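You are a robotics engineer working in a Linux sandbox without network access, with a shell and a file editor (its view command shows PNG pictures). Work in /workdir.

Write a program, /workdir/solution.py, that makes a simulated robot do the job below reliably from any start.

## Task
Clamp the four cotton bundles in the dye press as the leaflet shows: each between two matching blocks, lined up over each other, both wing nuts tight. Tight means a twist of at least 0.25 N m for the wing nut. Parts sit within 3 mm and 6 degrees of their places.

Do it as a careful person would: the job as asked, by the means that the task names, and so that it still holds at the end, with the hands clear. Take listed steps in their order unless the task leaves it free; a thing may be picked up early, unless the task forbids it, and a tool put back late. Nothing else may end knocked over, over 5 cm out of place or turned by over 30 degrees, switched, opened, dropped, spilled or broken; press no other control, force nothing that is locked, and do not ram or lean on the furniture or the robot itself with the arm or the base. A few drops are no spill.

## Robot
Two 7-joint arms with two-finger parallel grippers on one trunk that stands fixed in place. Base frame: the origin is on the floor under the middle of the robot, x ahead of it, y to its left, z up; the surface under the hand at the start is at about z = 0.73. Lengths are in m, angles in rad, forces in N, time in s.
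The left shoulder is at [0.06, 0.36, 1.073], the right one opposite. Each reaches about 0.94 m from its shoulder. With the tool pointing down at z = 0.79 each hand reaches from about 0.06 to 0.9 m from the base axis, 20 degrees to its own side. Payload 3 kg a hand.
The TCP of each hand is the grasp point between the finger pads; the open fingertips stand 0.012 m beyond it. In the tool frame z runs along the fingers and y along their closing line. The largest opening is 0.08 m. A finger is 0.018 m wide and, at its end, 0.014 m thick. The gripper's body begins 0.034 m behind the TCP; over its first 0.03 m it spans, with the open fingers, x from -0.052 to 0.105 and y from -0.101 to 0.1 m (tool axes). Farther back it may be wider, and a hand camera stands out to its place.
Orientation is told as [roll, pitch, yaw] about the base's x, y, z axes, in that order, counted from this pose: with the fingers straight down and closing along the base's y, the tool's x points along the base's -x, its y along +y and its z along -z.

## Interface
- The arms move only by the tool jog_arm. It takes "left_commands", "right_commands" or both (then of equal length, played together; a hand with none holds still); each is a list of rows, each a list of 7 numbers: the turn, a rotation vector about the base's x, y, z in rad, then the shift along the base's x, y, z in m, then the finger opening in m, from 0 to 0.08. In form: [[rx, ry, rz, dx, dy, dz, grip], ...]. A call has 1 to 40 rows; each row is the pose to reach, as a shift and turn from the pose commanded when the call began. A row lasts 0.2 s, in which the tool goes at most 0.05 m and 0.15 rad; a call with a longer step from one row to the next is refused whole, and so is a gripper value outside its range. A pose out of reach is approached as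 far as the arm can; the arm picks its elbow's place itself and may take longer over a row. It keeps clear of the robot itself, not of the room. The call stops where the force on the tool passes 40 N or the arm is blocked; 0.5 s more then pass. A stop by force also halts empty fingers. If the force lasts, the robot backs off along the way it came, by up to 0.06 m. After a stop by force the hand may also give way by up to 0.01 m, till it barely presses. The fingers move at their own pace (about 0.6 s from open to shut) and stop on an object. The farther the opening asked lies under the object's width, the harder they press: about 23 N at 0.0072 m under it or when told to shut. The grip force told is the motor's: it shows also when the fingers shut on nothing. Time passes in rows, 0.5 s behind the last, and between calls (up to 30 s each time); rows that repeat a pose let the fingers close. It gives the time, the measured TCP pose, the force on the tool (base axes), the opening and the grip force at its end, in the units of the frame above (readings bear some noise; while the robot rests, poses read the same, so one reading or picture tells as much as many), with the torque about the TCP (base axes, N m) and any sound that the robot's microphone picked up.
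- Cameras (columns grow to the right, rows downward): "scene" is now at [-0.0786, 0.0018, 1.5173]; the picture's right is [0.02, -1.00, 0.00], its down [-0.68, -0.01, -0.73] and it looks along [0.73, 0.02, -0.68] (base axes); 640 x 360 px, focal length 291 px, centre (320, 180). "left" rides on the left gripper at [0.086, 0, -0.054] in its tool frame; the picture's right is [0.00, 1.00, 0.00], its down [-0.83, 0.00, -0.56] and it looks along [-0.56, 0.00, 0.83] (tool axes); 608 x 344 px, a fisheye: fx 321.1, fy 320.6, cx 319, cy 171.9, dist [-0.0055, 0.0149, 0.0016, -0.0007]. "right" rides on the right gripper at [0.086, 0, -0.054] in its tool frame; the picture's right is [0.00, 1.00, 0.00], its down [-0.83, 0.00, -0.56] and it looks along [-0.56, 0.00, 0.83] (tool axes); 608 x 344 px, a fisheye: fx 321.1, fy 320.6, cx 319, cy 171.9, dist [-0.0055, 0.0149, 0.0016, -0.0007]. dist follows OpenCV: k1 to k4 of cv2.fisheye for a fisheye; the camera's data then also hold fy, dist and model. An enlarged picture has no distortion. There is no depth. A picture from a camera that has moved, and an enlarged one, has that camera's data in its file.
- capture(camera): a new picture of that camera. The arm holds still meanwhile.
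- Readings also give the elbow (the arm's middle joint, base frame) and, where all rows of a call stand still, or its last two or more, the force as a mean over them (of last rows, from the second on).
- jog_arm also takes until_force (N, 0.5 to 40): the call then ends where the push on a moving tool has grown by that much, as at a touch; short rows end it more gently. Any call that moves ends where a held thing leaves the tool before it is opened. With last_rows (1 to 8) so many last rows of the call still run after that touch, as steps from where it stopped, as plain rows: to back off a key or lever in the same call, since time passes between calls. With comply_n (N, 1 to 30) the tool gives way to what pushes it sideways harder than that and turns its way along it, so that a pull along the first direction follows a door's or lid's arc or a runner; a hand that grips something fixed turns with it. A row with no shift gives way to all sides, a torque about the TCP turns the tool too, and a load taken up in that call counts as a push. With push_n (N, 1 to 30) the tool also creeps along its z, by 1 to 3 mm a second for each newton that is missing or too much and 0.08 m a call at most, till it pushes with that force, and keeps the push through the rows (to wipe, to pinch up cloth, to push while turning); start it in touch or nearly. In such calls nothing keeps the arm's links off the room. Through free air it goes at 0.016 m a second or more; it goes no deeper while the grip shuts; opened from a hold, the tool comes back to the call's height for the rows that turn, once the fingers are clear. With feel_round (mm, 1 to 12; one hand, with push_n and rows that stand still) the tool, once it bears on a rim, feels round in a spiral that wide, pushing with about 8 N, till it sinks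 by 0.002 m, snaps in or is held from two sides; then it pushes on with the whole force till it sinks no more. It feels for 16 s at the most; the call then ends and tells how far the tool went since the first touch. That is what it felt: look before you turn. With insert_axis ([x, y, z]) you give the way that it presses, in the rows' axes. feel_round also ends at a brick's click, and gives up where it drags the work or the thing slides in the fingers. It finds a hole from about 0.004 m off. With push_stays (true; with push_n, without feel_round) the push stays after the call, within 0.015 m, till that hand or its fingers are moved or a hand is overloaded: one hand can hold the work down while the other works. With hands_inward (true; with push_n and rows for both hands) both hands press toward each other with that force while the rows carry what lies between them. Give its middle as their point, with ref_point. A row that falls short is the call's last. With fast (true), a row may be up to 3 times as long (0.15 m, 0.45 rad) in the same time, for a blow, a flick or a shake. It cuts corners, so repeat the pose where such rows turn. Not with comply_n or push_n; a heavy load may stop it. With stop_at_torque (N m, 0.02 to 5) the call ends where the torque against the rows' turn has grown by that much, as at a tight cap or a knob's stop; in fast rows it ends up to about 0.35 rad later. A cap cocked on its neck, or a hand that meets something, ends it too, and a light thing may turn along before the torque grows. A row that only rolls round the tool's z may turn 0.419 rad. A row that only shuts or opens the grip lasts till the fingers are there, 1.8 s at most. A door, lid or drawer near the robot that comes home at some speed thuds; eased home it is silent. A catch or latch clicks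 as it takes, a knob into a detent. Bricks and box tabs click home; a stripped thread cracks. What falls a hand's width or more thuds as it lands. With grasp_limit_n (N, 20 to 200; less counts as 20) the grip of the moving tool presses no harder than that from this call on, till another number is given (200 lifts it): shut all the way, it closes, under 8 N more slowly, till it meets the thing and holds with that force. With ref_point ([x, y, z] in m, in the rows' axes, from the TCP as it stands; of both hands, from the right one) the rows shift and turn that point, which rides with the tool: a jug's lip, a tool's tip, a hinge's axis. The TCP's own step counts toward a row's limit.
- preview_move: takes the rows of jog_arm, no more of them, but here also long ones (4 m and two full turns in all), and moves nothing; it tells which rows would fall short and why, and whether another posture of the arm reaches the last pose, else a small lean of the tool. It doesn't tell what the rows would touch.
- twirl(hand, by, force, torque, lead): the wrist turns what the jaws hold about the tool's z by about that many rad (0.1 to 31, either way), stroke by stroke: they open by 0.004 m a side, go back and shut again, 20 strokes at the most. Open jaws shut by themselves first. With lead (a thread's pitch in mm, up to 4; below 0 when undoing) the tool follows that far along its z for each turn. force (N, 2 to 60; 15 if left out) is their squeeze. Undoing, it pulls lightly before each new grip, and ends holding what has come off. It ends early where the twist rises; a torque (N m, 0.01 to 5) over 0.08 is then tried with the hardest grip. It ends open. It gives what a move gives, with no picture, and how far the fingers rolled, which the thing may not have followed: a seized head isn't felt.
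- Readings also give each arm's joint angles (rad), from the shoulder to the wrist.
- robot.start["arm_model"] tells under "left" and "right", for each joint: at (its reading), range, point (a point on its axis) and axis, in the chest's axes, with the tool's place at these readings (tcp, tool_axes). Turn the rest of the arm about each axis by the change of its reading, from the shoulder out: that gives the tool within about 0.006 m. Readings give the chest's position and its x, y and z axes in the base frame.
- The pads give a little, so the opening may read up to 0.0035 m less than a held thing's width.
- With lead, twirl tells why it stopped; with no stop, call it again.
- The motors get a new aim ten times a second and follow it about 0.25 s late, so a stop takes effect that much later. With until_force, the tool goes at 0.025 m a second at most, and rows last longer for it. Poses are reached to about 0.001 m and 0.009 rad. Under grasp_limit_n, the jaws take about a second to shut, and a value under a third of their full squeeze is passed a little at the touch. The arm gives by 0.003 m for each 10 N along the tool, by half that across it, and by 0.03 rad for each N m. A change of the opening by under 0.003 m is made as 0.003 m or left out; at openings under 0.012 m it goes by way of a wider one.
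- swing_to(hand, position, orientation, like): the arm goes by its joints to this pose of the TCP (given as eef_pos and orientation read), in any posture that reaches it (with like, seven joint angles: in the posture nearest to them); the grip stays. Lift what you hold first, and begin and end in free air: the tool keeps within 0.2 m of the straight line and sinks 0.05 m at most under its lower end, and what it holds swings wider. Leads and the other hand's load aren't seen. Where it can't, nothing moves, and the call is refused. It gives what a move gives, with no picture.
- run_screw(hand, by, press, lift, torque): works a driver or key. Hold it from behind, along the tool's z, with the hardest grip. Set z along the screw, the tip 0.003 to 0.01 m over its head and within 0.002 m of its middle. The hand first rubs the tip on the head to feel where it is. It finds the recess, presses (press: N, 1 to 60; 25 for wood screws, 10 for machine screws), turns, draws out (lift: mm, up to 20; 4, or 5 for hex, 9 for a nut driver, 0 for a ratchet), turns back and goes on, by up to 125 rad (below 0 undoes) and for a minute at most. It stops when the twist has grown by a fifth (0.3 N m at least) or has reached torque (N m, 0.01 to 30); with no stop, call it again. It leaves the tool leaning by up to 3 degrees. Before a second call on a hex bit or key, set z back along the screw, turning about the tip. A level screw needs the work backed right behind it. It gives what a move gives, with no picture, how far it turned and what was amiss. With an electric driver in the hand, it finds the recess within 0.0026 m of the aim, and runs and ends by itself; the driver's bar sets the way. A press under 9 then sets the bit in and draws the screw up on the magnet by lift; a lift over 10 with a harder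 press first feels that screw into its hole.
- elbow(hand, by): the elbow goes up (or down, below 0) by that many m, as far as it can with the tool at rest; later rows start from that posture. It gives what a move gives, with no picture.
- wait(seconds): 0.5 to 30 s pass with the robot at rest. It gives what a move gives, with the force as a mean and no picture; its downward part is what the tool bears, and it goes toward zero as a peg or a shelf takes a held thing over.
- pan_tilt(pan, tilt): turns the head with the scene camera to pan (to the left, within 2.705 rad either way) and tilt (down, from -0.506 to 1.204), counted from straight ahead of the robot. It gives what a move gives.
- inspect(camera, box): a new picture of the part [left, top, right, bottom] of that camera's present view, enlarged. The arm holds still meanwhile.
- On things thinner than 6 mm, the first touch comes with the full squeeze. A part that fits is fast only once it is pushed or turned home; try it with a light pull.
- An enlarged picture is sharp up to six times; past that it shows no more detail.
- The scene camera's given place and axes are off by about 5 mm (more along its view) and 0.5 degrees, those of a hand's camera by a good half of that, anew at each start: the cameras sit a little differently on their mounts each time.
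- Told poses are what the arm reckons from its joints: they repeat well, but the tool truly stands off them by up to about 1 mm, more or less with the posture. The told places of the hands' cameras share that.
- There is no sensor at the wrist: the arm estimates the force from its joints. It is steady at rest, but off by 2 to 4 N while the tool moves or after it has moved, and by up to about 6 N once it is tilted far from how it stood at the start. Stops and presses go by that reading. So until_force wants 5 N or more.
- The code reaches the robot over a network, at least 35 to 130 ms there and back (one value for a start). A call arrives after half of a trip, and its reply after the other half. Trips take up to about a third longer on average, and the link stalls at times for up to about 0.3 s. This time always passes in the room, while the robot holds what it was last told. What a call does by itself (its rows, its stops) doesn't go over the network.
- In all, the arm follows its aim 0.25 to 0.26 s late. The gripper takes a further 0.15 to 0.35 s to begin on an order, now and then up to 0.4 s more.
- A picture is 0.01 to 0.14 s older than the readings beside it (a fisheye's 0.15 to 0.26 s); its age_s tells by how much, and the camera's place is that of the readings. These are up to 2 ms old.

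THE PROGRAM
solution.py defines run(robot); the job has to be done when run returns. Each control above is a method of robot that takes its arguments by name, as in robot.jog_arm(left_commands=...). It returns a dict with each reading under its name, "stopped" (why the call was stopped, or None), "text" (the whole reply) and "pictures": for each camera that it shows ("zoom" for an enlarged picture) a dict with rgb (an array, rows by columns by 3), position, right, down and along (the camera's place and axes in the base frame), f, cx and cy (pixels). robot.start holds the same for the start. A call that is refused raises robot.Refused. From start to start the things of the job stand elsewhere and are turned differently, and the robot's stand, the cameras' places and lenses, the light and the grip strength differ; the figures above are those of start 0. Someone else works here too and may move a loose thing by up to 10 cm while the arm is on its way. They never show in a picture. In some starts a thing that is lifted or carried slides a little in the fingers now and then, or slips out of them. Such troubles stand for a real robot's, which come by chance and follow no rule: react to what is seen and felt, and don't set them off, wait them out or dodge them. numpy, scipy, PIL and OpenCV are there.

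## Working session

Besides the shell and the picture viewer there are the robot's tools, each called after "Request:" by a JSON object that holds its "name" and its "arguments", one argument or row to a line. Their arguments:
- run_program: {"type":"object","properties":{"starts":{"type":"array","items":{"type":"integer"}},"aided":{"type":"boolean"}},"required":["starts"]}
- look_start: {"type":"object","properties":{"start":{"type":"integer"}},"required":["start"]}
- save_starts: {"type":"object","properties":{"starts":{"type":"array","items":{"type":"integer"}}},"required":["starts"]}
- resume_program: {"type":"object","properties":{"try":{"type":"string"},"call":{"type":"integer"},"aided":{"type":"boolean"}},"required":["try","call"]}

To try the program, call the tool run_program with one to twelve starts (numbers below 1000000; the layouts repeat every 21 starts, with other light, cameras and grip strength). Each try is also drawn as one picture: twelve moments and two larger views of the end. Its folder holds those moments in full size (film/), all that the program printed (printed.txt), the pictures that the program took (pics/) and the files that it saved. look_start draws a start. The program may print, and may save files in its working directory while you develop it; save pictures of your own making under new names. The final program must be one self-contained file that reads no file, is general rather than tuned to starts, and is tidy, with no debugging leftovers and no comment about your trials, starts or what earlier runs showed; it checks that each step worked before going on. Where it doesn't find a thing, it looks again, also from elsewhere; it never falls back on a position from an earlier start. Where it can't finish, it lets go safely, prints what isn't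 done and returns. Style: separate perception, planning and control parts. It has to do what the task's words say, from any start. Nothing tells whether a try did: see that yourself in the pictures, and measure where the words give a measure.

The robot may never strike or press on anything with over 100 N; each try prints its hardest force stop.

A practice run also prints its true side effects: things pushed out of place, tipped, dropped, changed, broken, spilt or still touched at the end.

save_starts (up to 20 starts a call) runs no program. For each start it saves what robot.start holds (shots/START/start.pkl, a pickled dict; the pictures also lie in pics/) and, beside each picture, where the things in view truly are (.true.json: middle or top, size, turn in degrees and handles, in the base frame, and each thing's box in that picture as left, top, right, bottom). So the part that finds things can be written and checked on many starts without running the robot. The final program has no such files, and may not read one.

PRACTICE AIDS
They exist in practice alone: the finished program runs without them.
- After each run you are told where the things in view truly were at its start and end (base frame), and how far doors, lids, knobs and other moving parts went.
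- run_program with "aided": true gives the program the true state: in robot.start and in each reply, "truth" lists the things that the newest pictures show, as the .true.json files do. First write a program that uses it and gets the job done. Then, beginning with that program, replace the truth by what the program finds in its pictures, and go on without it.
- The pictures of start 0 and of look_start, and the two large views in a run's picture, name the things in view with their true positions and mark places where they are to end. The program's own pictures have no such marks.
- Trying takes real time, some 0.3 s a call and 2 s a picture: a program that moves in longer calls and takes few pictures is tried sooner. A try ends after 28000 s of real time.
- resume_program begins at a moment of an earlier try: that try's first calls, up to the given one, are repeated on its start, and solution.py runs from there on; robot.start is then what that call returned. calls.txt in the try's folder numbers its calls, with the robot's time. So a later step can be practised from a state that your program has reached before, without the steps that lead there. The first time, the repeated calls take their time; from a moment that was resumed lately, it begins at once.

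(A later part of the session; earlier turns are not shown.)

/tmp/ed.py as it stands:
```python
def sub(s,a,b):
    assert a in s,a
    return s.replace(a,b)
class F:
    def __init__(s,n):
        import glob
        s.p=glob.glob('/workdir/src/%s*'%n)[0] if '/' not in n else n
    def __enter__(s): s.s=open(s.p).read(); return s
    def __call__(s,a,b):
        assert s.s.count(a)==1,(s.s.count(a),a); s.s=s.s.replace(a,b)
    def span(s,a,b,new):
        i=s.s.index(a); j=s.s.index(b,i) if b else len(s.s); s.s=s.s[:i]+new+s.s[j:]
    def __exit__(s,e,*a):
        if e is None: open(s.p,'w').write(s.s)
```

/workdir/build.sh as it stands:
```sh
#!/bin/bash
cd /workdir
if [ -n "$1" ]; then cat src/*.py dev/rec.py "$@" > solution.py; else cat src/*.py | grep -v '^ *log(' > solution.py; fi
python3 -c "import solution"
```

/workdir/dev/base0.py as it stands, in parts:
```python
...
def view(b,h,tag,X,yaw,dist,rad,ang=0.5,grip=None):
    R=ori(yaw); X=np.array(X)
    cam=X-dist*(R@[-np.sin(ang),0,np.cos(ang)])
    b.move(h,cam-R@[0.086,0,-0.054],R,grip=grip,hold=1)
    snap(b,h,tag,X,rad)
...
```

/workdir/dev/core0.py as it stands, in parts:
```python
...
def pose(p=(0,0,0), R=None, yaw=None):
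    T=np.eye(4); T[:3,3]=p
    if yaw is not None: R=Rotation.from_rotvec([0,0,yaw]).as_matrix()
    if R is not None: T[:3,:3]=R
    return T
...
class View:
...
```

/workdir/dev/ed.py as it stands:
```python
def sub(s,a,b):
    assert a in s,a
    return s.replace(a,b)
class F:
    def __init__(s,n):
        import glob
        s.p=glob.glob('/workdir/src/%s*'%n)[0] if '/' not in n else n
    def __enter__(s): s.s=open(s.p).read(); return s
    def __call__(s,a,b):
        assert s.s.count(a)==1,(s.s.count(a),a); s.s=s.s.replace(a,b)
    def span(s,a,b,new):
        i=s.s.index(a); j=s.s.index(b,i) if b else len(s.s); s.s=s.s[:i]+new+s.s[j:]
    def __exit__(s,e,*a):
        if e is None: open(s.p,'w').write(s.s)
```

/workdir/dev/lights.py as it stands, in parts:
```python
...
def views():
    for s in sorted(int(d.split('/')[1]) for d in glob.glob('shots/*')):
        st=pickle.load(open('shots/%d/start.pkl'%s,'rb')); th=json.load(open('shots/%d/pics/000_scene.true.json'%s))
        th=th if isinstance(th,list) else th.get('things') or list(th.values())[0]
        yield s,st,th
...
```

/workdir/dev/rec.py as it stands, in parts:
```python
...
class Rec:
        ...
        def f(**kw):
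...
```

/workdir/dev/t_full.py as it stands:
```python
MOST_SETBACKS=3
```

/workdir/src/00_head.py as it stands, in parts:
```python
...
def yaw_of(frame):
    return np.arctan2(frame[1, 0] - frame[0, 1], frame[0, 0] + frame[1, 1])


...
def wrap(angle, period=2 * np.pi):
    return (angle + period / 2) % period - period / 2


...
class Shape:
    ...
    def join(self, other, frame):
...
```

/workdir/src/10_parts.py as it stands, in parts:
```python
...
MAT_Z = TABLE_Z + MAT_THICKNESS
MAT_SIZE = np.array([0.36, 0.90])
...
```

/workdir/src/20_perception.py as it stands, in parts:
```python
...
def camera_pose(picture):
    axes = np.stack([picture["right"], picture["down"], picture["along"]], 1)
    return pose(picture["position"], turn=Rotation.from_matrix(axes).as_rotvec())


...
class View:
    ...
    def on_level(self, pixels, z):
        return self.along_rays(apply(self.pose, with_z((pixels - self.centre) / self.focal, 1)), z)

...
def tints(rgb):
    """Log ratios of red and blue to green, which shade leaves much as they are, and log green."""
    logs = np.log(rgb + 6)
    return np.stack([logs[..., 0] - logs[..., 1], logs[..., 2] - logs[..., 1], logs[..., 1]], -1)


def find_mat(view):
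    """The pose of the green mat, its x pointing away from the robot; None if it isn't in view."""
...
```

```bash
cd /workdir && PYTHONPATH=dev python3 - <<'E'
from ed import F
with F('20') as f:
    f.span("def find_mat(view):","def resting_poses",'''def find_mat(view):
    """The pose of the green mat, its x pointing away from the robot; None if it isn't in view."""
    tint = tints(view.rgb)
    tint -= np.median(tint, axis=(0, 1))  # takes out the colour cast
    best, least_error = None, 0.25
    for greenness in (0.22, 0.32, 0.12, 0.42):
        green = ((tint[..., 0] < -greenness) & (tint[..., 1] < 0.45)).astype(np.uint8)
        green = cv2.morphologyEx(green, cv2.MORPH_OPEN, np.ones((2, 2), np.uint8))
        count, labels, stats, _ = cv2.connectedComponentsWithStats(green, connectivity=4)
        if count < 2:
            continue
        pixels = np.argwhere(labels == 1 + stats[1:, cv2.CC_STAT_AREA].argmax())[:, ::-1]
        middle, sides, angle = cv2.minAreaRect(view.on_level(pixels, MAT_Z)[:, :2].astype(np.float32))
        error = np.abs(np.sort(sides) / MAT_SIZE - 1).max()
        if error < least_error:
            best, least_error = pose((*middle, MAT_Z), wrap(np.radians(angle + 90 * (sides[0] > sides[1])), np.pi)), error
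    return best


''')
E
./build.sh dev/t_full.py; grep -n "tints(" src/*.py; python3 - <<'E'
import sys; sys.path.insert(0,'dev')
from lights import *
o=[];bl=[]
for s,st,th in views():
    p=st['pictures']['scene']; v=S.View(p,S.camera_pose(p)); r=S.find_mat(v); B=np.array([x for x in th if x['name']=='press base'][0]['centre'])
    o.append('%d:%s'%(s,'none' if r is None else '%d,%d,%.0f'%(*((r[:2,3]-B[:2])*1000),np.degrees(S.yaw_of(r))))); bl.append(np.median(S.tints(v.rgb)[...,1]))
print(' '.join(o)); print(min(bl),max(bl))
E
cat src/30_planning.py | sed -n '95,420p'
```

```text
src/20_perception.py:206:def tints(rgb):
src/20_perception.py:214:    tint = tints(view.rgb)
src/20_perception.py:279:        tint = tints(sample(view.rgb, view.project(points)))
src/20_perception.py:462:        return np.median(tints(sample(view.rgb, view.project(apply(part.pose, points))[None])) @ (-1, 1, 0))
0:-59,-40,-0 1:-35,-14,1 2:-41,-16,0 3:-36,-9,0 4:-43,2,1 5:-35,1,1 6:-52,-7,-0 7:-42,-8,1 8:-42,-8,0 9:-65,-38,1 21:-74,-44,-1 22:-53,-3,1 23:-54,-8,-0 24:-44,-8,0 25:-48,-6,1 26:-50,-2,-0 27:-52,2,-0 28:-47,-1,1 29:-46,-7,1 30:-69,-39,1 42:-43,-38,-1 43:-44,1,-0 44:-38,1,0 45:-53,0,0 46:-51,9,1 47:-49,0,1 48:-44,4,0 49:-51,-17,1 50:-37,-8,1 51:-63,-33,2 63:-65,-38,-1 64:-52,0,0 65:-43,2,0 66:-50,-16,-0 67:-22,-2,-0 68:-41,-14,0 69:-58,-2,-1 70:-38,-2,2 71:-42,-1,1 72:-57,-43,0 84:-65,-55,-1 85:-45,-2,0 86:-34,-12,0 87:-51,-4,-1 88:-31,-21,0 89:-52,3,-0 90:-56,-6,-0 91:-35,-2,1 92:-37,-2,0 93:-66,-38,1
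-0.26210594 -0.089562654
def nearer_hand(point):
    return min(HANDS, key=lambda hand: norm(point - shoulder(hand)))


def hand_gap(tool, opening, surroundings):
    """How far the hand is from its surroundings; the fingertips may come nearer end on."""
    limits = np.array(finger_boxes(opening) + list(HAND_BOXES))
    limits[:, 2] = np.minimum(limits[:, 2], FINGER_TIP - CLEARANCE - 0.001)
    middles, halves = limits.mean(2), np.ptp(limits, axis=2) / 2
    corners = apply(tool, middles[:, None] + halves[:, None] * grid(*[(-1, 1)] * 3)).reshape(-1, 3)
    x, y, z = points = apply(inv(tool), surroundings.points).T
    points = points[:, (np.abs(x) < 0.15) & (np.abs(y) < 0.15) & (z < 0.03)]
    gaps = np.maximum.reduce([np.abs(points[axis] - middles[:, axis, None]) - halves[:, axis, None] for axis in range(3)])
    return min(surroundings.gap(corners), gaps.min(initial=1))


def clears_forearm(hand, tool, surroundings, place=EYE):
    """Whether the forearm, which bulges to the left at the wrist, is clear; it only comes low when the tool leans."""
    lean = tilt_of(tool @ DOWN)
    if lean < 0.1:
        return True
    elbow, wrist, ahead = arm_joints(hand, tool)
    middles = wrist + grid(np.arange(0, 0.25, 0.03), (0, 0.03, 0.06, 0.09)) @ [unit(elbow - wrist), np.cross(ahead, tool[:3, 2])]
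    return surroundings.gap(apply(inv(place), middles)) > 0.05 + 0.025 * lean


def between(hand, poses, step, turn_step):
    """Tool poses in short steps from the first of the poses through the others."""
    path = []
    for start, end in zip(poses, poses[1:]):
        (yaw0, lean0), (yaw1, lean1) = yaw_and_lean(hand, start), yaw_and_lean(hand, end)
        shift = end[:3, 3] - start[:3, 3]
        turn = abs(yaw1 - yaw0) + 1.8 * norm(lean1 - lean0)
        count = int(np.ceil(max(norm(shift) / step, turn / turn_step, 1)))
        path += [tool_pose(start[:3, 3] + s * shift, yaw0 + s * (yaw1 - yaw0), lean0 + s * (lean1 - lean0))
                 for s in np.arange(1, count + 1) / count]
    return path


def route(hand, start, end, opening, load, surroundings):
    """Waypoints from start to end, as low as they can be with the hand and its load well clear."""
    def is_clear(tool):
        room = min(0.015, 0.002 + 0.3 * min(norm((tool - other)[:2, 3]) for other in (start, end)))
        return hand_gap(tool, opening, surroundings) > room and clears_forearm(hand, tool, surroundings) and (
            load is None or load.kind.shape.gap(apply(inv(tool @ load.pose), surroundings.points)) > room)

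    lowest = max(start[2, 3], end[2, 3])
    for z in np.r_[np.arange(lowest, OVER_RODS + 0.03, 0.02), max(lowest, OVER_RODS + 0.05)]:
        level = [at_height(start, z), at_height(end, z)]
        if all(map(is_clear, between(hand, level, 0.015, 0.1))):
            break
    return level + [end]


def clearing_height(part, press):
    """How far a part is lifted before it is carried; one that sits on the rods has to leave them."""
    rods = apply(inv(part.pose) @ press, [[x, 0, part.pose[2, 3] - MAT_Z] for x in (-ROD_X, ROD_X)])
    if part.kind in ON_RODS and part.kind.shape.gap(rods) < 0.003:
        return max(0.02, MAT_Z + ROD_TOP + 0.018 - part.pose[2, 3])
    return HOVER


def viewing_height(kind):
    """How far over its grip the hand's camera sees the whole of a part."""
    return max(HOVER, 0.7 * kind.radius)


def entry_height(step):
    """How far over its place a part meets the rods' tips or the rim of its pocket."""
    return ROD_TOP - step.pose[2, 3] if step.kind in ON_RODS else POCKET_DEPTH


def landmark_of(step):
    """The body, in the frame of the press, that a small part has to fit on or into; None if it only lies."""
    if step.kind in (WASHER, NUT):
        return ROD_TIP, pose((step.pose[0, 3], 0, 0))
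    holders = [Part(BASE, EYE)] + [other for other in STEPS if other.kind is BOARD]
    return next((holder.body for holder in holders if holder.pose[2, 3] < step.pose[2, 3]
                 < holder.pose[2, 3] + holder.kind.height), None)


# ---- Gripping and moving parts

@dataclass
class Hold:
    """A way for a hand to hold a part that lies at a pose."""
    hand: str
    grip: Grip
    pose: np.ndarray
    cost: float

    @property
    def tool(self):
        return self.pose @ self.grip.tool

    @property
    def opening(self):
        return self.grip.width + SPARE_OPENING


def holds(part, surroundings, hands, grips):
    """The holds on a part that are in reach and leave the open hand clear; deep, firm ones cost least."""
    found = []
    for frame, grip in product([unrolled(part.pose) @ turn for turn in part.kind.turns()], grips):
        tool = frame @ grip.tool
        if tilt_of(tool @ DOWN) > 1.1:
            continue
        able = [Hold(hand, grip, frame, strain(hand, tool) + 20 * grip.tool[2, 3] + (not grip.is_firm))
                for hand in hands]
        able = [hold for hold in able if hold.cost < np.inf and clears_forearm(hold.hand, tool, surroundings)]
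        gap = hand_gap(tool, able[0].opening, surroundings) if able else 0
        if gap >= CLEARANCE:
            found += [replace(hold, cost=hold.cost + 300 * max(0, 0.004 - gap)) for hold in able]
    return found


def firm_grips(part):
    return [grip for grip in part.kind.grips if grip.is_firm and tilt_of(part.pose) < 0.01]


def useful_grips(part):
    """The grips with which a part can be fitted into the press, stood upright or laid flat."""
    if is_on_side(part.pose):
        return [grip for grip in part.kind.grips if (part.kind.tipping @ grip.tool)[2, 0] > 0.7]
    return firm_grips(part) or part.kind.grips


@dataclass
class Transfer:
    part: Part
    take: Hold
    put: Hold
    step: Part = None  # the leaflet's step that it does, if any

    @property
    def cost(self):
        turn = yaw_and_lean(self.take.hand, self.take.tool)[0] - yaw_and_lean(self.put.hand, self.put.tool)[0]
        return self.take.cost + self.put.cost + 0.2 * abs(turn) + norm((self.take.pose - self.put.pose)[:3, 3])


def best_transfer(parts, goals, bench, firm=True):
    """The cheapest way to bring one of the parts to one of the goal poses in one go, or None."""
    transfers = []
    for part in parts:
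        surroundings = bench.without(part).surroundings()
        takes = holds(part, surroundings, HANDS, firm_grips(part) if firm else part.kind.grips)
        hands, grips = {take.hand for take in takes}, {take.grip for take in takes}
        puts = [hold for goal in goals for hold in holds(Part(part.kind, goal), surroundings, hands, grips)]
        transfers += [Transfer(part, take, put) for take, put in product(takes, puts)
                      if take.hand == put.hand and take.grip is put.grip
                      and not (bench.shuns(take.tool) or bench.shuns(put.tool))]
    return min(transfers, key=lambda transfer: transfer.cost, default=None)


def goal_poses(step, press):
    """The poses that a step allows; a nut can be set on at any turn."""
    return swivelled(press @ step.pose, np.arange(6 if step.kind is NUT else 1) * np.pi / 6)


def free_spots(part, bench, taken):
    """Spots clear of the outlines taken; first those that are near, roomy and away from the table's edge."""
    radius = min(part.kind.radius, 0.05)
    local = grid(*[np.linspace(-far, far, round(far / 0.004)) for far in WORK_SIZE / 2 - radius - 0.004])
    past = box_gap(local, MAT_SIZE / 2)
    local = np.c_[local, -MAT_THICKNESS * (past > 0)][np.abs(past - 0.005) > radius + 0.008]
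    spots = apply(bench.mat, local)
    room = np.min([outline_gaps(spots, outline) for outline in taken], 0) - radius
    costs = (norm(spots - part.middle, axis=1) + 40 * np.maximum(0, 0.03 - room)
             + 10 * np.maximum(0, 0.06 - local[:, 0] - MAT_SIZE[0] / 2) + 8 * np.maximum(0, spots[:, 0] - 0.75))
    spots = spots[[index for index in np.argsort(costs) if room[index] > 0.01]]
    while len(spots):
        yield spots[0]
        spots = spots[norm(spots - spots[0], axis=1) > 0.025]
    for step in bench.stack:
        if step.kind is BAR and not is_on_side(part.pose):
            yield apply(bench.press @ step.pose, UP * BAR.height)


def best_move(part, bench, suits, attitude, release, keep_clear=()):
    """A transfer to a free spot where the part, let go in one attitude and resting in another, suits; or None."""
    kind, others = part.kind, [bench.base, *bench.without(part).loose]
    taken = [other.footprint for other in others] + list(keep_clear)
    hands = {hold.hand for hold in holds(part, bench.without(part).surroundings(), HANDS, kind.grips)}
    yaws = np.arange(0, 2 * np.pi / (1 if is_on_side(part.pose) else kind.folds) - 0.01, np.pi / 6)

    def is_free(rest):
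        past = past_mat(bench.mat, with_z(rest.footprint, 0))
        return rest.pose[2, 3] > MAT_Z + BASE_TOP or not (
            past.min() < 0 < past.max() or in_the_way(taken, [rest], 0.009) or in_the_way([rest.footprint], others, 0.009))

    for spot in free_spots(part, bench, taken):
        if any(reaches(hand, spot + UP * FINGER_TIP) for hand in hands):
            rests = [Part(kind, pose(spot, yaw) @ attitude) for yaw in yaws]
            goals = [rest.pose @ inv(attitude) @ release for rest in rests if is_free(rest) and suits(rest)]
            transfer = goals and best_transfer([part], goals, bench, firm=False)
            if transfer:
                return transfer
    return None


def settled(frame, mat):
    """Where a part comes to rest that is let go at that pose."""
    if is_on_side(frame) or tilt_of(frame) < 0.01:
        return frame
    return at_height(levelled(frame), MAT_Z if past_mat(mat, frame[:3, 3]) < 0 else TABLE_Z)


def best_relay(part, goals, bench):
    """A move after which the part stands upright and can be brought to one of the goals in one go."""
    release = part.kind.tipping if is_on_side(part.pose) else EYE
    return best_move(part, bench, lambda rest: best_transfer([rest], goals, bench.without(part)), EYE, release)


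def best_righting(part, bench):
    """A move after which a part that lies on its side stands upright."""
    return is_on_side(part.pose) and best_move(
        part, bench, lambda rest: stays_handy(rest, bench.without(part)), EYE, part.kind.tipping)


def stays_handy(part, bench):
    """Whether a part can still be gripped when its turn comes and the press is that much fuller."""
    turn = max(index for index, step in enumerate(STEPS) if step.kind is part.kind)
    others = [other for other in bench.without(part).loose if other.kind in [step.kind for step in STEPS[turn:]]]
    return bool(holds(part, replace(bench, stack=STEPS[:turn], loose=others).surroundings(), HANDS, useful_grips(part)))


def best_stowing(part, bench, keep_clear=(), press=None):
    """A move out of the way, to where the part stays handy with the press at that pose."""
    later = replace(bench.without(part), press=bench.press if press is None else press)
    attitude = part.kind.lying if is_on_side(part.pose) else EYE
    return best_move(part, bench, lambda rest: stays_handy(rest, later), attitude, attitude, keep_clear)


def in_the_way(outlines, parts, margin):
    middles = np.array([part.middle for part in parts]).reshape(-1, 3)
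    gaps = np.transpose([outline_gaps(middles, outline) for outline in outlines])
    return [part for part, row in zip(parts, gaps) if any(
        gap < 1.2 * part.kind.radius + margin and part.gap(outline) < margin for outline, gap in zip(outlines, row))]


# ---- Dragging a plank that is too far off to be gripped

@dataclass
class Drag:
    """A corner of the shut fingers hooks into a plank's hole and pulls it along; the path is the tool's."""
    part: Part
    hand: str
    path: list
    swept: list
    blockers: list


def hook_pose(hand, hole, side):
    """The tool pose with that corner of the shut fingers at the hole, leaning no more than it has to."""
    corner = np.array([-FINGER_WIDTH / 2, side * 0.0125, FINGER_TIP])
    upright = tool_pose(hole, bearing(hand, hole) + np.pi)
    tools = [upright @ pose(turn=(0, lean, 0)) @ pose(yaw=side * 0.28 / lean) @ pose(-corner)
             for lean in np.linspace(0.45, 0.78, 12)]
    return min(tools, key=lambda tool: strain(hand, tool) + 1.5 * tilt_of(tool @ DOWN))


def trailing(frame, end, way, trail):
    """The poses of a plank whose hole is pulled along the way, while it swings about a point that far behind."""
    hole, pivot = apply(frame, [(end * ROD_X, 0, 0), (end * (ROD_X - trail), 0, 0)])
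    for spot in np.linspace(hole, hole + way, 2 + int(norm(way) / 0.02)):
        ahead = unit(spot - pivot)
        pivot = spot - trail * ahead
        yield pose(spot - ROD_X * ahead, np.arctan2(end * ahead[1], end * ahead[0]))


def drag_of(part, end, way, bench):
    """The drag by the hole at that end; None if it is out of reach or something fixed is in the way."""
    fixed, hole = replace(bench, loose=[]).surroundings(), apply(part.pose, (end * ROD_X, 0, part.kind.height))
    swept = [Part(part.kind, frame).footprint for trail in TRAILS for frame in trailing(part.pose, end, way, trail)]
    if in_the_way(swept[1:], [bench.base], 0.003):
        return None
    hand = nearer_hand(hole)
    for side in (-SIDE[hand], SIDE[hand]):
        path = [raised(hook_pose(hand, spot, side), -HOOK_DEPTH) for spot in np.linspace(hole, hole + way, 8)]
        if not bench.shuns(path[0]) and all(strain(hand, tool) < np.inf and hand_gap(tool, 0, fixed) > CLEARANCE
                                            and clears_forearm(hand, tool, fixed) for tool in path):
            points = np.concatenate([apply(tool, HAND_POINTS) for tool in path])
            swept.append(hull(points[points[:, 2] < MAT_Z + NUT.height + 0.005]))
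            return Drag(part, hand, path, swept, in_the_way(swept, bench.without(part).loose, 0.007))
    return None


def best_drag(part, bench):
    """The shortest drag, past the fewest other parts, after which a plank can be gripped with ease."""
    fixed = replace(bench, loose=[]).surroundings()

    def is_handy(frame):
        rest = Part(part.kind, frame)
        return (past_mat(bench.mat, apply(frame, [(-ROD_X, 0, 0), (ROD_X, 0, 0)])).max() < -0.01
                and any(strain(hold.hand, hold.tool) == 0 for hold in holds(rest, fixed, HANDS, firm_grips(rest))))

    drags = []
    for end, yaw in product((-1, 1), yaw_of(bench.mat) + np.arange(-5, 6) * np.pi / 12):
        ways = (with_z(-length * heading(yaw), 0) for length in np.arange(0.03, 0.3, 0.01))
        way = next((way for way in ways if is_handy([*trailing(part.pose, end, way, TRAILS[0])][-1])), None)
        drags.append(way is not None and drag_of(part, end, way, bench))
    return min(filter(None, drags), default=None,
               key=lambda drag: norm((drag.path[-1] - drag.path[0])[:3, 3]) + 0.02 * len(drag.blockers))


# ---- Walking the press into reach

@dataclass
class Stride:
    """One end of the press is lifted by its rod, pulled, swung about the other end and pulled again."""
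    end: int
    first_pull: float
    yaw: float
    last_pull: float

    def poses(self, press):
        def pulled(frame, length):
            return [frame @ pose((self.end * way, 0, 0)) for way in np.linspace(0, length, 2 + int(length / 0.04))]

        path = pulled(press, self.first_pull)
        heel, swing = apply(path[-1], (-self.end * BASE_SIZE[0] / 2, 0, 0)), wrap(self.yaw - yaw_of(press))
        path += [swung(path[-1], heel, angle) for angle in np.linspace(0, swing, 2 + int(abs(swing) / 0.1))[1:]]
        return path + pulled(path[-1], self.last_pull)[1:]

    def tool_path(self, press):
        """The hand that can do it with the least lean, and its poses; None if neither can."""
```

```bash
cd /workdir; sed -n '30,95p;117,204p;245,337p' src/10_parts.py; sed -n '1,31p;56,94p' src/30_planning.py; sed -n '/^# ---- What to do/,$p' src/30_planning.py | head -5;  sed -n '/^def next_action/,/^def screwed/p' src/30_planning.py; grep -n "^def " src/30_planning.py | tail -14
```

```text
@dataclass(eq=False)
class Grip:
    tool: np.ndarray  # the tool's pose in the part's frame
    width: float
    is_firm: bool = True  # good enough to fit the part into the press, not just to move it


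@dataclass(eq=False)
class Kind:
    name: str
    shape: Shape
    outline: np.ndarray
    height: float
    folds: int  # in how many turns about its axis it looks the same
    grips: list
    lying: np.ndarray = None  # its pose when it lies on its side
    tipping: np.ndarray = None  # a pose from which it tips upright when it is let go

    @property
    def radius(self):
        return norm(self.outline, axis=1).max()

    def turns(self):
        return [pose(yaw=2 * np.pi * k / self.folds) for k in range(self.folds)]


def top_grips(width, tips_at, yaws=(0,), aside=0.0, back=0.0):
    """Grips from above, at yaw 0 across the part's y, the fingertips that far over its underside."""
    return [Grip(pose((0, aside, tips_at + FINGER_TIP), yaw) @ DOWN @ pose((-back, 0, 0)), width) for yaw in yaws]


def leaning(grips, lean=0.38):
    """The same grips leant both ways about their closing line, to reach farther or past an obstacle."""
    height = 0.0007 + FINGER_TIP * np.cos(lean) + FINGER_WIDTH / 2 * np.sin(lean)
    return [Grip(at_height(grip.tool @ pose(turn=(0, way * lean, 0)) @ pose((0, 0, -0.007)), height), grip.width, False)
            for grip in grips for way in (-1, 1)]


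def side_grips(width, spot, axis_height, yaws=(np.pi / 2, -np.pi / 2)):
    """Grips on a part that lies on its side, at that spot of its axis; at yaw 0 they close along it."""
    return [Grip(pose(UP * spot) @ inv(ON_SIDE) @ grip.tool, width, False)
            for grip in top_grips(width, 0.0003 - axis_height, yaws)]


def on_edge(foot, lean, height):
    """The pose of a part that leans over the edge of its foot."""
    return pose((0, -foot, height), turn=(lean, 0, 0)) @ pose((0, foot, 0))


def is_on_side(frame):
    return abs(tilt_of(frame) - np.pi / 2) < 0.35


def unrolled(frame):
    """A part that lies on its side, turned about its own axis till its x is level."""
    return frame @ pose(yaw=wrap(-np.arctan2(frame[2, 0], frame[2, 1]), np.pi) * is_on_side(frame))


def block_kind(name, outline, folds):
    low, high = outline[:, 1].min(), outline[:, 1].max()
    deep, shallow = (top_grips(high - low, tips_at, (0, np.pi)[:1 + folds % 2], aside=(high + low) / 2)
                     for tips_at in (0.002, POCKET_DEPTH + 0.0008))
    shape = Shape(0.002, fuzz=0.00025, is_round=folds > 6).prism(outline, 0, 0.014, rounding=0.0002)
    return Kind(name, shape, outline, 0.014, folds, deep + shallow + leaning(deep))


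    return Kind("press base", shape, outline, BASE_TOP, 1, [])


def washer_kind():
    outline = polygon(0.013, 40)
    shape = Shape(0.0015, is_round=True).prism(outline, 0, 0.008).rim(polygon(0.0045, 20), 0.008)
    grips = top_grips(0.026, 0.0006)
    grips += leaning(grips) + side_grips(0.026, 0.004, 0.01)
    return Kind("washer", shape, outline, 0.008, 24, grips, pose((0, 0.004, 0.013)) @ ON_SIDE, on_edge(0.013, 0.9, 0.002))


def nut_kind():
    bore = polygon(0.0044, 12)
    shape = Shape(0.0015).prism(polygon(HUB_RADIUS, 28), 0, HUB_HEIGHT)
    shape.rim(bore, HUB_HEIGHT).rim(bore, 0, -UP)
    for yaw in (0, np.pi):
        shape.prism(WING, -0.0017, 0.0017, pose(yaw=yaw) @ ON_SIDE)
    outline = rectangle(2 * WING_TIP[0], 2 * HUB_RADIUS)
    grips = top_grips(2 * HUB_RADIUS, 0.001, (-HUB_FLAT, HUB_FLAT))
    grips += [replace(grip, is_firm=False) for grip in top_grips(2 * WING_TIP[0], 0.009, (np.pi / 2,))]
    grips += leaning(grips[:2]) + side_grips(2 * WING_TIP[0], WING_TIP[1] + 0.001, 0.0078)
    grips += side_grips(0.0145, 0.0075, 0.0078, (0, np.pi))
    lying = pose((0, HUB_HEIGHT, 0.0078)) @ ON_SIDE
    return Kind("wing nut", shape, outline, WING[:, 1].max(), 2, grips, lying, on_edge(HUB_RADIUS, 0.57, 0.008))


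def bundle_kind():
    outline = rectangle(0.056, 0.056)
    shape = Shape(0.002, fuzz=0.0005).prism(outline, 0.0003, 0.0188, rounding=0.0003)
    grips = top_grips(0.056, 0.004)
    return Kind("cotton bundle", shape, outline, 0.019, 4, grips + leaning(grips))


TRIANGLE = block_kind("triangle block", cut_triangle(0.0162, 0.024), 3)
HEXAGON = block_kind("hexagon block", polygon(0.024, 6), 6)
SQUARE = block_kind("square block", rectangle(0.038, 0.038), 4)
ROUND = block_kind("round block", polygon(0.021, 48), 24)
BLOCKS = (TRIANGLE, HEXAGON, SQUARE, ROUND)
BOARD = board_kind("middle board", 0.012, [rectangle(*[0.038 + 2 * POCKET_PLAY] * 2) + [POCKET_X, 0],
                                           polygon(0.021 + POCKET_PLAY, 40) - [POCKET_X, 0]])
BAR = board_kind("clamp bar", 0.014, [])
BASE, BUNDLE, WASHER, NUT = base_kind(), bundle_kind(), washer_kind(), nut_kind()
MAT = Shape(0.01).prism(rectangle(*MAT_SIZE), -MAT_THICKNESS, 0, edges=False).rim(rectangle(*MAT_SIZE), 0)
ROD_TIP = rod_shape(ROD_TOP - 0.011, 0.0007, 28)
TABLE = Shape(0).box((-1, 1), (-1, 1), (-0.1, -MAT_THICKNESS))
BACKDROP = joined([(Shape(0).box((0, 1), (-1, 1), (0, 1)), pose((0.2, 0, 0), turn=(0, 0.35, 0)))])  # the leaflet's room
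PLANKS = (BOARD, BAR)
ON_RODS = (BOARD, BAR, WASHER, NUT)


@dataclass(eq=False)
class Part:
    kind: Kind
    pose: np.ndarray

    @property
    def body(self):
        return self.kind.shape, self.pose

    @property
    def middle(self):
        return apply(self.pose, UP * self.kind.height / 2)

    @property
    def bottom(self):
        return apply(self.pose, self.kind.shape.points)[:, 2].min()

    @property
    def top(self):
        return apply(self.pose, self.kind.shape.points)[:, 2].max()

    @property
    def footprint(self):
        return hull(apply(self.pose, np.concatenate(self.kind.shape.corners)))

    def gap(self, outline):
        return outline_gaps(apply(self.pose, self.kind.shape.points[::3]), outline).min()


@dataclass(eq=False)
class Load(Part):
    """A part in the fingers. Its pose, and the pose that the camera made of it, are in the tool's frame."""
    seeming: np.ndarray = None
    taken_at: np.ndarray = None  # the tool's pose when it gripped the part

    def tool_for(self, goal, height):
        """The tool pose that brings the part that high over the goal."""
        return raised(goal @ inv(self.pose), height)

    @property
    def to_do(self):
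        return [step for step in STEPS if step not in self.stack]

    @property
    def missing(self):
        """How many parts of each kind are neither in the press nor known to lie about."""
        if self.press is None:
            return Counter([BASE])
        return Counter(step.kind for step in self.to_do) - Counter(part.kind for part in self.loose)

    @property
    def tops(self):
        """The steps that are done and that no later one covers."""
        def covers(upper, lower):
            way = (upper.pose - lower.pose)[:3, 3]
            return way[2] > 0 and abs(way[0]) < upper.kind.radius

        return [step for step in self.stack if not any(covers(other, step) for other in self.stack)]

    @property
    def base(self):
        return Part(BASE, self.press)

    @property
    def press_body(self):
        return press_shape(tuple(self.stack)), self.press

    def placed(self, step):
        return Part(step.kind, self.press @ step.pose)

    def add(self, part):
        if part.kind is BASE:
            self.press = part.pose
        elif all(norm(part.middle - other.middle) > 0.015 for other in self.loose + list(map(self.placed, self.stack))):
            self.loose.append(part)

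    def shuns(self, tool):
        """Whether an arm has failed more than once to get to that pose or over it."""
        return sum(norm(at_height(tool, 0) - at_height(snag, 0)) < 0.05 for snag in self.snags) > 1

    def without(self, *parts):
        return replace(self, loose=[part for part in self.loose if part not in parts],
                       stack=[step for step in self.stack if step not in parts])

    def bodies(self):
        return [self.press_body] + [part.body for part in self.loose] if self.press is not None else []

    def surroundings(self):
        return joined([(shape, self.mat) for shape in (TABLE, MAT, BACKDROP)] + self.bodies())


def finger_boxes(opening):
    """Limits along the tool's x, y and z of boxes that enclose the fingers."""
    sections = (((-0.009, 0.009), (0, 0.0148), (-0.006, FINGER_TIP)),
                ((-0.010, 0.010), (0.007, 0.021), (-0.016, -0.006)),
                ((-0.011, 0.011), (0.007, 0.027), (-0.036, -0.016)))
    return [(x, side * (opening / 2 + np.array(y)), z) for side in (-1, 1) for x, y, z in sections]


HAND_BOXES = (((-0.023, 0.023), (-0.102, 0.102), (-0.064, -0.034)),   # palm
              ((-0.033, 0.033), (-0.104, 0.104), (-0.105, -0.064)),   # gripper body
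              ((-0.054, -0.023), (-0.040, 0.040), (-0.105, -0.034)),  # bracket
              ((0.068, 0.105), (-0.020, 0.020), (-0.100, -0.034)),    # camera
              ((0.020, 0.080), (-0.012, 0.012), (-0.110, -0.062)),    # camera arm
              ((-0.048, 0.090), (-0.050, 0.050), (-0.165, -0.105)),   # flange
              ((-0.060, 0.130), (-0.130, 0.130), (-0.270, -0.165)))   # wrist
HAND_POINTS = np.concatenate([grid(*(np.linspace(*limits, 7) for limits in box)) for box in [*finger_boxes(0), *HAND_BOXES]])


def hand_shape(opening):
    """The parts of the hand that hide things from a camera."""
    shape = Shape(0.001)
    for limits in finger_boxes(opening) + list(HAND_BOXES[:3]):
        shape.box(*limits)
    return shape


def pad_shape(opening):
    """The edges of the finger pads that show in the hand's own camera."""
    shape = Shape(0.001)
    front = [[0.00875, 0.003, 0.0102], [0.00875, 0.0095, 0.0102], [0.00875, 0.0095, -0.00545],
             [0.00875, 0.003, -0.00545]]
    top = [[0.00875, 0.0081, -0.0058], [-0.0076, 0.0079, -0.006], [-0.0076, 0.003, -0.006]]
    for side in (-1, 1):
        for line in (front, top):
            corners = (np.array(line) + [0, opening / 2, 0]) * [1, side, 1]
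            for start, end in zip(corners, corners[1:]):
                shape.edge(start, end, [unit(CAMERA_AT)] * 2)
    return shape


# ======================================================================================
# Planning
# ======================================================================================

UPPER_ARM, FOREARM, WRIST_OFFSET, TOOL_LENGTH = 0.3266, 0.3928, 0.088, 0.207
EASY_STRETCH, FULL_STRETCH = 0.695, 0.711
WRIST_MIDDLE, WRIST_RANGE = 0.785, 3.0  # the last 0.14 rad of that range come from the elbow
OVER_RODS = MAT_Z + ROD_TOP + 0.04
HOVER = 0.04
CLEARANCE = 0.003
SPARE_OPENING = 0.01
HOOK_DEPTH = 0.004
TRAILS = (0.35, 0.2, 0.7)  # how far behind the hook a dragged plank pivots: likely, at least, at most
WALK_COST = 3  # moving the press is as much work as moving this many parts
PARKED_JOINTS = (-0.53, -0.33, 0.0, 2.68, 0.0, 0.78, -0.83)


def shoulder(hand):
    return np.array([0.06, 0.36 * SIDE[hand], 1.073])


def bearing(hand, point):
    x, y = point[:2] - shoulder(hand)[:2]
    return np.arctan2(y, x)


def tool_pose(position, yaw, lean=(0, 0, 0)):
    """The tool pointing down at that yaw, then leant by a level rotation vector."""
    return pose(position, turn=lean) @ pose(yaw=yaw) @ DOWN



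def posture(hand, tool):
    """The wrist's distance from the shoulder, its roll off the middle and its bend."""
    elbow, wrist, ahead = arm_joints(hand, tool)
    roll = wrap(np.arctan2(-ahead @ tool[:3, 1], -ahead @ tool[:3, 0]) + SIDE[hand] * WRIST_MIDDLE)
    return norm(wrist - shoulder(hand)), roll, np.arctan2((wrist - elbow) @ ahead, (wrist - elbow) @ tool[:3, 2])


def strain(hand, tool):
    """How near a pose is to the arm's limits: 0 where it is easy, infinite where it is out of reach."""
    stretch, roll, bend = posture(hand, tool)
    if not (0.25 < stretch < FULL_STRETCH and abs(roll) < WRIST_RANGE and bend > 0.1):
        return np.inf
    return 40 * max(0, stretch - EASY_STRETCH) + max(0, abs(roll) - 2.7)


def reaches(hand, point):
    return posture(hand, tool_pose(point, 0))[0] < (EASY_STRETCH + FULL_STRETCH) / 2


def outstretched(hand, point, yaw):
    """Tool poses at the point, first upright, then with the fingers pointing more and more along that yaw."""
    return [tool_pose(point, yaw - SIDE[hand] * turn) @ pose(turn=(0, lean, 0)) for turn, lean in
            [(0, 0), (np.pi / 2, 0), (-np.pi / 2, 0)] + [(np.pi, lean) for lean in np.arange(0, 0.95, 0.1)]]


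def parking(hand):
    return tool_pose((0.40, 0.56 * SIDE[hand], 0.98), -0.3 * SIDE[hand])


def lookout(hand, point, turn, height=0.32, slant=0.45):
    """A tool pose in reach whose camera sees the point from that high, turned that far off the arm's line."""
    tool = tool_pose((0, 0, 0), bearing(hand, point) - SIDE[hand] * turn)
    tool[:3, 3] = point - apply(tool, CAMERA_AT + height * np.array([-np.tan(slant), 0, 1]))
    while posture(hand, tool)[0] > EASY_STRETCH:
        tool[:2, 3] -= 0.01 * heading(bearing(hand, tool[:3, 3]))
    return tool


# ---- What to do next

def stowings(parts, bench, keep_clear=(), press=None):
    """Moves that get the parts out of the way, and then those for the neighbours that hem them in."""
    yield from (best_stowing(part, bench, keep_clear, press) for part in parts)
def next_action(bench):
    return next(filter(None, options(bench)), None)


# ---- Turning the nuts

def screwed(nut, angle):
365:def drag_of(part, end, way, bench):
382:def best_drag(part, bench):
441:def walk_of(strides, bench):
456:def stride_pairs(press, goal):
467:def awkwardness(press, bench):
480:def crowding(press, bench):
486:def best_walk(bench):
504:def best_approach(bench):
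517:def stowings(parts, bench, keep_clear=(), press=None):
527:def draggings(parts, bench):
533:def options(bench):
557:def next_action(bench):
563:def screwed(nut, angle):
568:def plan_stroke(hand, nut, angle=np.pi):
```

```bash
cd /workdir && sed -n '420,557p' src/30_planning.py; sed -n '/^class Mover/,/^class Fitter/p' src/50_job.py; cat dev/plan_sim.py; grep -n "def find_stray" -A18 src/20_perception.py; grep -n "def find_again" -A16 src/20_perception.py
```

```text
        """The hand that can do it with the least lean, and its poses; None if neither can."""
        rod = apply(press, (self.end * ROD_X, 0, ROD_TOP - 0.014))
        options = [(tilt_of(tool @ DOWN) + posture(hand, tool)[0], hand, tool)
                   for hand in HANDS for tool in outstretched(hand, rod, bearing(hand, rod))]
        for _, hand, tool in sorted(options, key=lambda option: option[0]):
            path = [frame @ inv(press) @ tool for frame in self.poses(press)]
            if all(strain(hand, frame) < 0.4 for frame in path) and all(
                    clears_forearm(hand, frame, BASE.shape, place) for frame, place in zip(path, self.poses(press))):
                return hand, path
        return None


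@dataclass
class Walk:
    goal: np.ndarray
    strides: list
    swept: list
    blockers: list
    cost: float


def walk_of(strides, bench):
    """The walk that the strides make; None if they are out of reach or swing the press off the mat."""
    paths = [[bench.press]]
    for stride in strides:
        paths.append(stride.poses(paths[-1][-1]))
    swept = [apply(frame, with_z(BASE.outline, 0))[:, :2] for path in paths for frame in path]
    overhang = past_mat(bench.mat, with_z(swept, 0))
    if overhang.max() > overhang[0].max(initial=0) + 0.01 or not all(
            stride.tool_path(path[-1]) for stride, path in zip(strides, paths)):
        return None
    blockers = in_the_way(swept, bench.loose, 0.007)
    effort = sum(1 + 40 * part.kind.radius for part in blockers) + 4 * norm(np.diff(swept, axis=0), axis=2).max(1).sum()
    return Walk(paths[-1][-1], strides, swept, blockers, WALK_COST + effort)


def stride_pairs(press, goal):
    """The ways to bring the press to the goal in two strides."""
    length = BASE_SIZE[0]
    for end, overshoot in product((-1, 1), np.arange(0, 0.13, 0.02)):
        way = apply(inv(press) @ goal, (end * (length / 2 + overshoot), 0, 0)) * end + (length / 2, 0, 0)
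        swing = np.arcsin(np.clip(way[1] / length, -1, 1))
        pull = way[0] - length * np.cos(swing)
        if abs(way[1]) < length and pull > -0.003:
            yield [Stride(end, max(0, pull), yaw_of(press) + swing, 0), Stride(-end, 0, yaw_of(goal), overshoot)]


def awkwardness(press, bench):
    """How many parts would have to be passed from hand to hand with the press there; infinite if out of reach."""
    total = 0
    for step in bench.to_do:
        place = apply(press @ step.pose, UP * FINGER_TIP)
        putters = {hand for hand in HANDS if reaches(hand, place)}
        takers = {hand for hand in HANDS for part in bench.loose if part.kind is step.kind
                  and (SIDE[hand] * part.middle[1] > 0 or reaches(hand, part.middle))}
        if not putters or (takers and not putters & takers):
            total += 1 if putters and step.kind not in PLANKS else np.inf
    return total


def crowding(press, bench):
    """About how many parts would lie too near the press there to be gripped."""
    middles = apply(inv(press), np.reshape([part.middle for part in bench.loose], (-1, 3)))
    return np.clip(1 - box_gap(middles[:, :2], BASE_SIZE / 2) / 0.07, 0, 1).sum()


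def best_walk(bench):
    """The walk that brings the press to where it saves the most work; None where it is best left."""
    best, least = None, awkwardness(bench.press, bench)
    if least <= WALK_COST:
        return None
    goals = [pose((x, y, MAT_Z), yaw) for x, y, yaw in
             grid(np.arange(0.6, 0.765, 0.01), np.arange(-0.06, 0.065, 0.015), (-np.pi / 2, np.pi / 2))]
    goals = [goal for goal in goals if past_mat(bench.mat, apply(goal, with_z(BASE.outline, 0))).max() < 0.005]
    costs = [10 * awkwardness(goal, bench) + crowding(goal, bench) + 5 * norm((goal - bench.press)[:3, 3])
             for goal in goals]
    for cost, goal in sorted(zip(costs, goals), key=lambda entry: entry[0])[:40]:
        for strides in stride_pairs(bench.press, goal) if cost + WALK_COST + 1 < least else ():
            walk = walk_of(strides, bench)
            if walk and cost + walk.cost < least:
                best, least = walk, cost + walk.cost
    return best if least < np.inf else best_approach(bench)


def best_approach(bench):
    """Where two strides don't suffice: the single one that brings the farther rod nearest."""
    def remoteness(walk):
        rods = apply(walk.goal, [[x, 0, ROD_TOP] for x in (-ROD_X, ROD_X)])
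        return max(norm(rod - shoulder(nearer_hand(rod))) for rod in rods) + 0.003 * walk.cost

    walks = (walk_of([Stride(end, pull, yaw_of(bench.press) + swing, pull)], bench)
             for end, pull, swing in product((-1, 1), np.arange(0.01, 0.075, 0.01), np.arange(-0.8, 0.9, 0.2)))
    return min(filter(None, walks), key=remoteness, default=None)


# ---- What to do next

def stowings(parts, bench, keep_clear=(), press=None):
    """Moves that get the parts out of the way, and then those for the neighbours that hem them in."""
    yield from (best_stowing(part, bench, keep_clear, press) for part in parts)
    for part in parts:
        near = in_the_way([part.footprint], bench.without(part).loose, 0.025)
        if near and best_stowing(part, bench.without(*near), keep_clear, press):
            room = polygon(part.kind.radius + 0.02, 12) + part.middle[:2]
            yield from (best_stowing(other, bench, [*keep_clear, room], press) for other in near)


def draggings(parts, bench):
    for drag in filter(None, (best_drag(part, bench) for part in parts if part.kind in PLANKS)):
        yield from stowings(drag.blockers, bench, drag.swept)
        yield None if drag.blockers else drag


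def options(bench):
    """What could be done toward the leaflet's next step, the best first; None for what isn't possible."""
    step, strays = bench.to_do[0], in_the_way([bench.base.footprint], bench.loose, 1e-6)
    yield from stowings([part for part in strays if part.kind is not step.kind], bench)

    walk = best_walk(bench)
    later = replace(bench, press=walk.goal) if walk else bench
    cramped = [part for part in bench.loose if not stays_handy(part, later)]
    if walk:
        yield from stowings(walk.blockers + cramped, bench, walk.swept, walk.goal)
        yield from draggings(walk.blockers, bench)
        yield walk
    yield from stowings([part for part in cramped if part.kind is not step.kind], bench)

    parts = [part for part in bench.loose if part.kind is step.kind]
    parts, goals = [part for part in parts if part in strays] or parts, goal_poses(step, bench.press)
    transfer = best_transfer(parts, goals, bench)
    yield transfer and replace(transfer, step=step)
    yield from (best_relay(part, goals, bench) for part in parts)
    yield from (best_righting(part, bench) for part in parts)
    yield from stowings([part for part in parts if part in cramped or 0.01 < tilt_of(part.pose) < 1.2], bench)
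    yield from draggings(parts, bench)


def next_action(bench):
class Mover(Worker):
    """Picks parts up and moves them, and the press, about the bench."""

    def take(self, transfer):
        hold, kind, bench = transfer.take, transfer.part.kind, self.bench
        lift = clearing_height(transfer.part, bench.press)
        arm = self.travel(hold.hand, raised(hold.tool, max(lift, viewing_height(kind))), hold.opening)
        bench.loose.remove(transfer.part)
        part = Part(kind, hold.pose)
        part.pose = find_again(self.eyes.look_at(arm.hand, part.body), part, bench.bodies())
        tool = unrolled(part.pose) @ hold.grip.tool
        arm.move(tool @ pose((0, 0, -kind.height - 0.003)))
        arm.feel(tool, creep=0)
        if norm((arm.tool - tool)[:3, 3]) > 0.003:
            raise Trouble(f"the fingers met something beside the {kind.name}")
        arm.seize(hold.grip.width, kind.name)
        view = self.eyes.look_at(arm.hand, part.body)
        part.pose = find_again(view, part, bench.bodies()[:1], 0.003)
        seeming = find_again(view, part, bench.bodies()[:1], 0.001, [UNSURE])
        arm.load = Load(kind, inv(view.tool) @ part.pose, inv(view.tool) @ seeming, tool)
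        arm.move(raised(arm.aim, lift), step=0.02)
        return arm

    def relocate(self, transfer):
        put, kind = transfer.put, transfer.part.kind
        arm = self.take(transfer)
        self.travel(arm.hand, raised(put.tool, HOVER))
        follow_load(self.eyes.look_at_load(arm), arm.load)
        sag = Part(kind, put.pose).bottom - Part(kind, put.tool @ arm.load.pose).bottom
        arm.move(raised(put.tool, sag + 0.02))
        arm.feel(raised(put.tool, sag))
        arm.release(put.opening, viewing_height(kind))
        part = Part(kind, settled(put.pose, self.bench.mat))
        view = self.eyes.look_at(arm.hand, part.body, margin=0.025)
        part.pose = find_again(view, part, self.bench.bodies(), 0.02, yaws=(0, -0.45, 0.45) if kind is NUT else (0,))
        self.bench.loose.append(part)

    def drag(self, drag):
        part = drag.part
        arm = self.travel(drag.hand, raised(drag.path[0], HOVER), 0)
        self.bench.loose.remove(part)
        seen = find_again(self.eyes.look_at(arm.hand, part.body), part, self.bench.bodies())
        path = [seen @ inv(part.pose) @ tool for tool in drag.path]
        arm.move(raised(path[0], 2 * HOOK_DEPTH), step=0.02)
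        arm.move(path[0], step=0.003)
        log("pressing", arm.force, (arm.tool - arm.aim)[:3, 3] * 1000)
        arm.move(*path[1:], step=0.008)
        log("dragged", arm.force, (arm.tool - arm.aim)[:3, 3] * 1000)
        arm.move(raised(arm.aim, HOVER))
        self.seek_missing()

    def walk(self, walk):
        for stride in walk.strides:
            plan = stride.tool_path(self.bench.press)
            if plan is None:
                break
            hand, path = plan
            arm = self.travel(hand, raised(path[0], 0.06), 0.04)
            arm.move(path[0], step=0.02)
            arm.seize(2 * ROD_RADIUS, "rod")
            arm.move(raised(path[0], 0.01), step=0.004)
            log("lifted", arm.force, (arm.tool - arm.aim)[:3, 3] * 1000)
            arm.move(*[raised(frame, 0.01) for frame in path], step=0.01, turn_step=0.05)
            log("swung", arm.force, (arm.tool - arm.aim)[:3, 3] * 1000)
            arm.move(path[-1], step=0.004)
            arm.release(0.04, 0.06)
            self.bench.press = stride.poses(self.bench.press)[-1]
            self.review_press()
        self.seek_missing()


class Fitter(Mover):
import sys,json,time,numpy as np,cv2
sys.path.insert(0,'/workdir'); sys.path.insert(0,'/workdir/dev')
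from solution import *
from sheet import sheet
np.set_printoptions(precision=3,suppress=True,linewidth=200)
K={k.name:k for k in BLOCKS+(BOARD,BAR,BUNDLE)}
def truth(i):
    th={}
    for c in ('scene','left','right'):
        for t in json.load(open(f'/workdir/shots/{i}/pics/000_{c}.true.json'))['things']: th[(t['name'],tuple(t['centre']))]=t
    return list(th.values())
def layout(i,seed=0):
    rng=np.random.default_rng(i*100+seed)
    th=truth(i if i<10 else int(rng.integers(10)))
    P=lambda t:pose((*t['centre'][:2],MAT_Z),np.radians(t['yaw']))
    loose=[Part(K[t['name']],P(t)) for t in th if t['name'] in K]
    press=P(th[0]); a,b=loose[0].pose,loose[1].pose
    mat=pose((a+b)[:3,3]/2,yaw_of(a)+np.pi/2)@pose((-0.095,0,0))
    if i>=10:
        T=pose((rng.uniform(0.63,0.855),rng.uniform(-0.06,0.06),MAT_Z),rng.uniform(-.03,.03))@inv(mat)
        mat,press=T@mat,T@press
        for p in loose: p.pose=T@p.pose
    bench=Bench(mat,press,[],loose)
    for k in (WASHER,WASHER,NUT,NUT):
        while True:
            p=Part(k,mat@pose((rng.uniform(-0.17,-0.03) if k is WASHER else rng.uniform(-0.13,-0.09),rng.uniform(-0.16,0.14 if k is WASHER else 0.03),0),rng.uniform(-3.14,3.14))@(NUT.lying if k is NUT and rng.random()<0.6 else EYE))
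            if min(o.gap(p.footprint) for o in [bench.base,*bench.loose])>0.003 and p.gap(bench.base.footprint)>0: break
        bench.loose.append(p)
    return bench
def draw(bench,extra=(),label=''):
    im=np.full((300,520,3),255,np.uint8); c=bench.mat[:2,3]
    px=lambda o:np.c_[260-(o[:,1]-c[1])*520,150-(o[:,0]-c[0])*520].round().astype(np.int32)
    cv2.polylines(im,[px(apply(bench.mat,with_z(rectangle(*MAT_SIZE),0)))],True,(0,150,0))
    for o in extra: cv2.polylines(im,[px(o)],True,(255,200,200))
    for p in [bench.base,*bench.loose]: cv2.polylines(im,[px(p.footprint)],True,(0,0,200) if p.kind in(NUT,WASHER) else (0,0,0))
    cv2.putText(im,label,(4,16),0,0.5,(0,0,0)); return im
def simulate(i,seed=0,ims=None):
    b=layout(i,seed); out=[]; T=[]; p0=b.press.copy()
    if ims is not None: ims.append(draw(b,label=str(i)))
    for n in range(70):
        if not b.to_do: break
        t=time.time(); a=next_action(b); T.append(time.time()-t)
        if a is None: out.append('STUCK '+b.to_do[0].kind.name); break
        if isinstance(a,Walk):
            for s in a.strides: b.press=s.poses(b.press)[-1]
            out.append('WALK(%.3f,%.3f,%d)'%(*b.press[:2,3],np.degrees(yaw_of(b.press))))
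            if ims is not None: ims.append(draw(b,a.swept,'walk'))
        elif isinstance(a,Drag): 
            way=(a.path[-1]-a.path[0])[:3,3]*[1,1,0]; end=np.sign(apply(inv(a.part.pose),a.path[0][:3,3])[0])
            a.part.pose=[*trailing(a.part.pose,end,way,TRAILS[0])][-1]; out.append('DRAG-%s%d'%(a.part.kind.name[:3],norm(way)*1000))
            if ims is not None: ims.append(draw(b,a.swept,'drag'))
        elif a.step: b.loose.remove(a.part); b.stack.append(a.step); out.append(a.take.hand[0].upper())
        else:
            a.part.pose=settled(a.put.pose,b.mat); out.append('(%s:%s%s)'%(a.take.hand[0],a.part.kind.name[:3],'' if a.take.grip.is_firm else '*'))
    if ims is not None and b.to_do: ims.append(draw(b,label='stuck'))
    print(i,p0[:2,3],'%d'%np.degrees(yaw_of(p0)),'n',len(out),'t %.0f/%.0f'%(max(T),sum(T)),' '.join(out),flush=True)
    return b
if __name__=='__main__':
    ims=[]
    for i in eval(sys.argv[1]): simulate(i,0,ims)
    sheet(ims,4,'/tmp/s.png')
358:def find_stray(view, kind, bench):
359-    """A part of that kind that has fallen on the press, or None."""
360-    fits = []
361-    for ledge in [bench.base] + [bench.placed(step) for step in bench.stack if step in bench.tops or step.kind in PLANKS]:
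362-        far = ledge.kind.outline.max(0) // 0.03
363-        spots = with_z(0.03 * grid(*[np.arange(-count, count + 1) for count in far]), ledge.kind.height)
364-        for turns in attitudes(kind)[:2]:
365-            guesses = [ledge.pose @ pose(spot) @ turn for spot in spots for turn in turns]
366-            fits.append(locate(view, kind.shape, guesses, 0.018, ASKEW, [bench.press_body], tries=4))
367-    best = max(fits, key=lambda fit: fit.evidence)
368-    log("stray", best, best.pose)
369-    return Part(kind, best.pose) if best.support > 0.8 else None
370-
371-
372-def find_again(view, part, hiders=(), span=0.012, spreads=None, yaws=(0,)):
373-    """The pose of a part that should be about where it was."""
374-    guesses = swivelled(part.pose, yaws)
375-    if part.kind is NUT:
376-        guesses = [unrolled(guess) @ pose(yaw=roll) for guess in guesses for roll in NUT_ROLLS]
372:def find_again(view, part, hiders=(), span=0.012, spreads=None, yaws=(0,)):
373-    """The pose of a part that should be about where it was."""
374-    guesses = swivelled(part.pose, yaws)
375-    if part.kind is NUT:
376-        guesses = [unrolled(guess) @ pose(yaw=roll) for guess in guesses for roll in NUT_ROLLS]
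377-    for spread in spreads or (freedom(part.pose), UNSURE):
378-        fit = locate(view, part.kind.shape, guesses, span, spread, hiders, tries=3)
379-        log("seen", fit, part.pose)
380-        if is_found(part.kind, fit):
381-            return fit.pose
382-    raise Trouble(f"the {part.kind.name} isn't where it was expected")
383-
384-
385-def follow_load(view, load):
386-    """Bring a load's pose up to date; gives whether it has shifted in the fingers."""
387-    shape, before = load.kind.shape, view.tool @ load.seeming
388-    fit = locate(view, shape, [before], 0.006, UNSURE, axes=view.tool[:3, 1:3].T)
```

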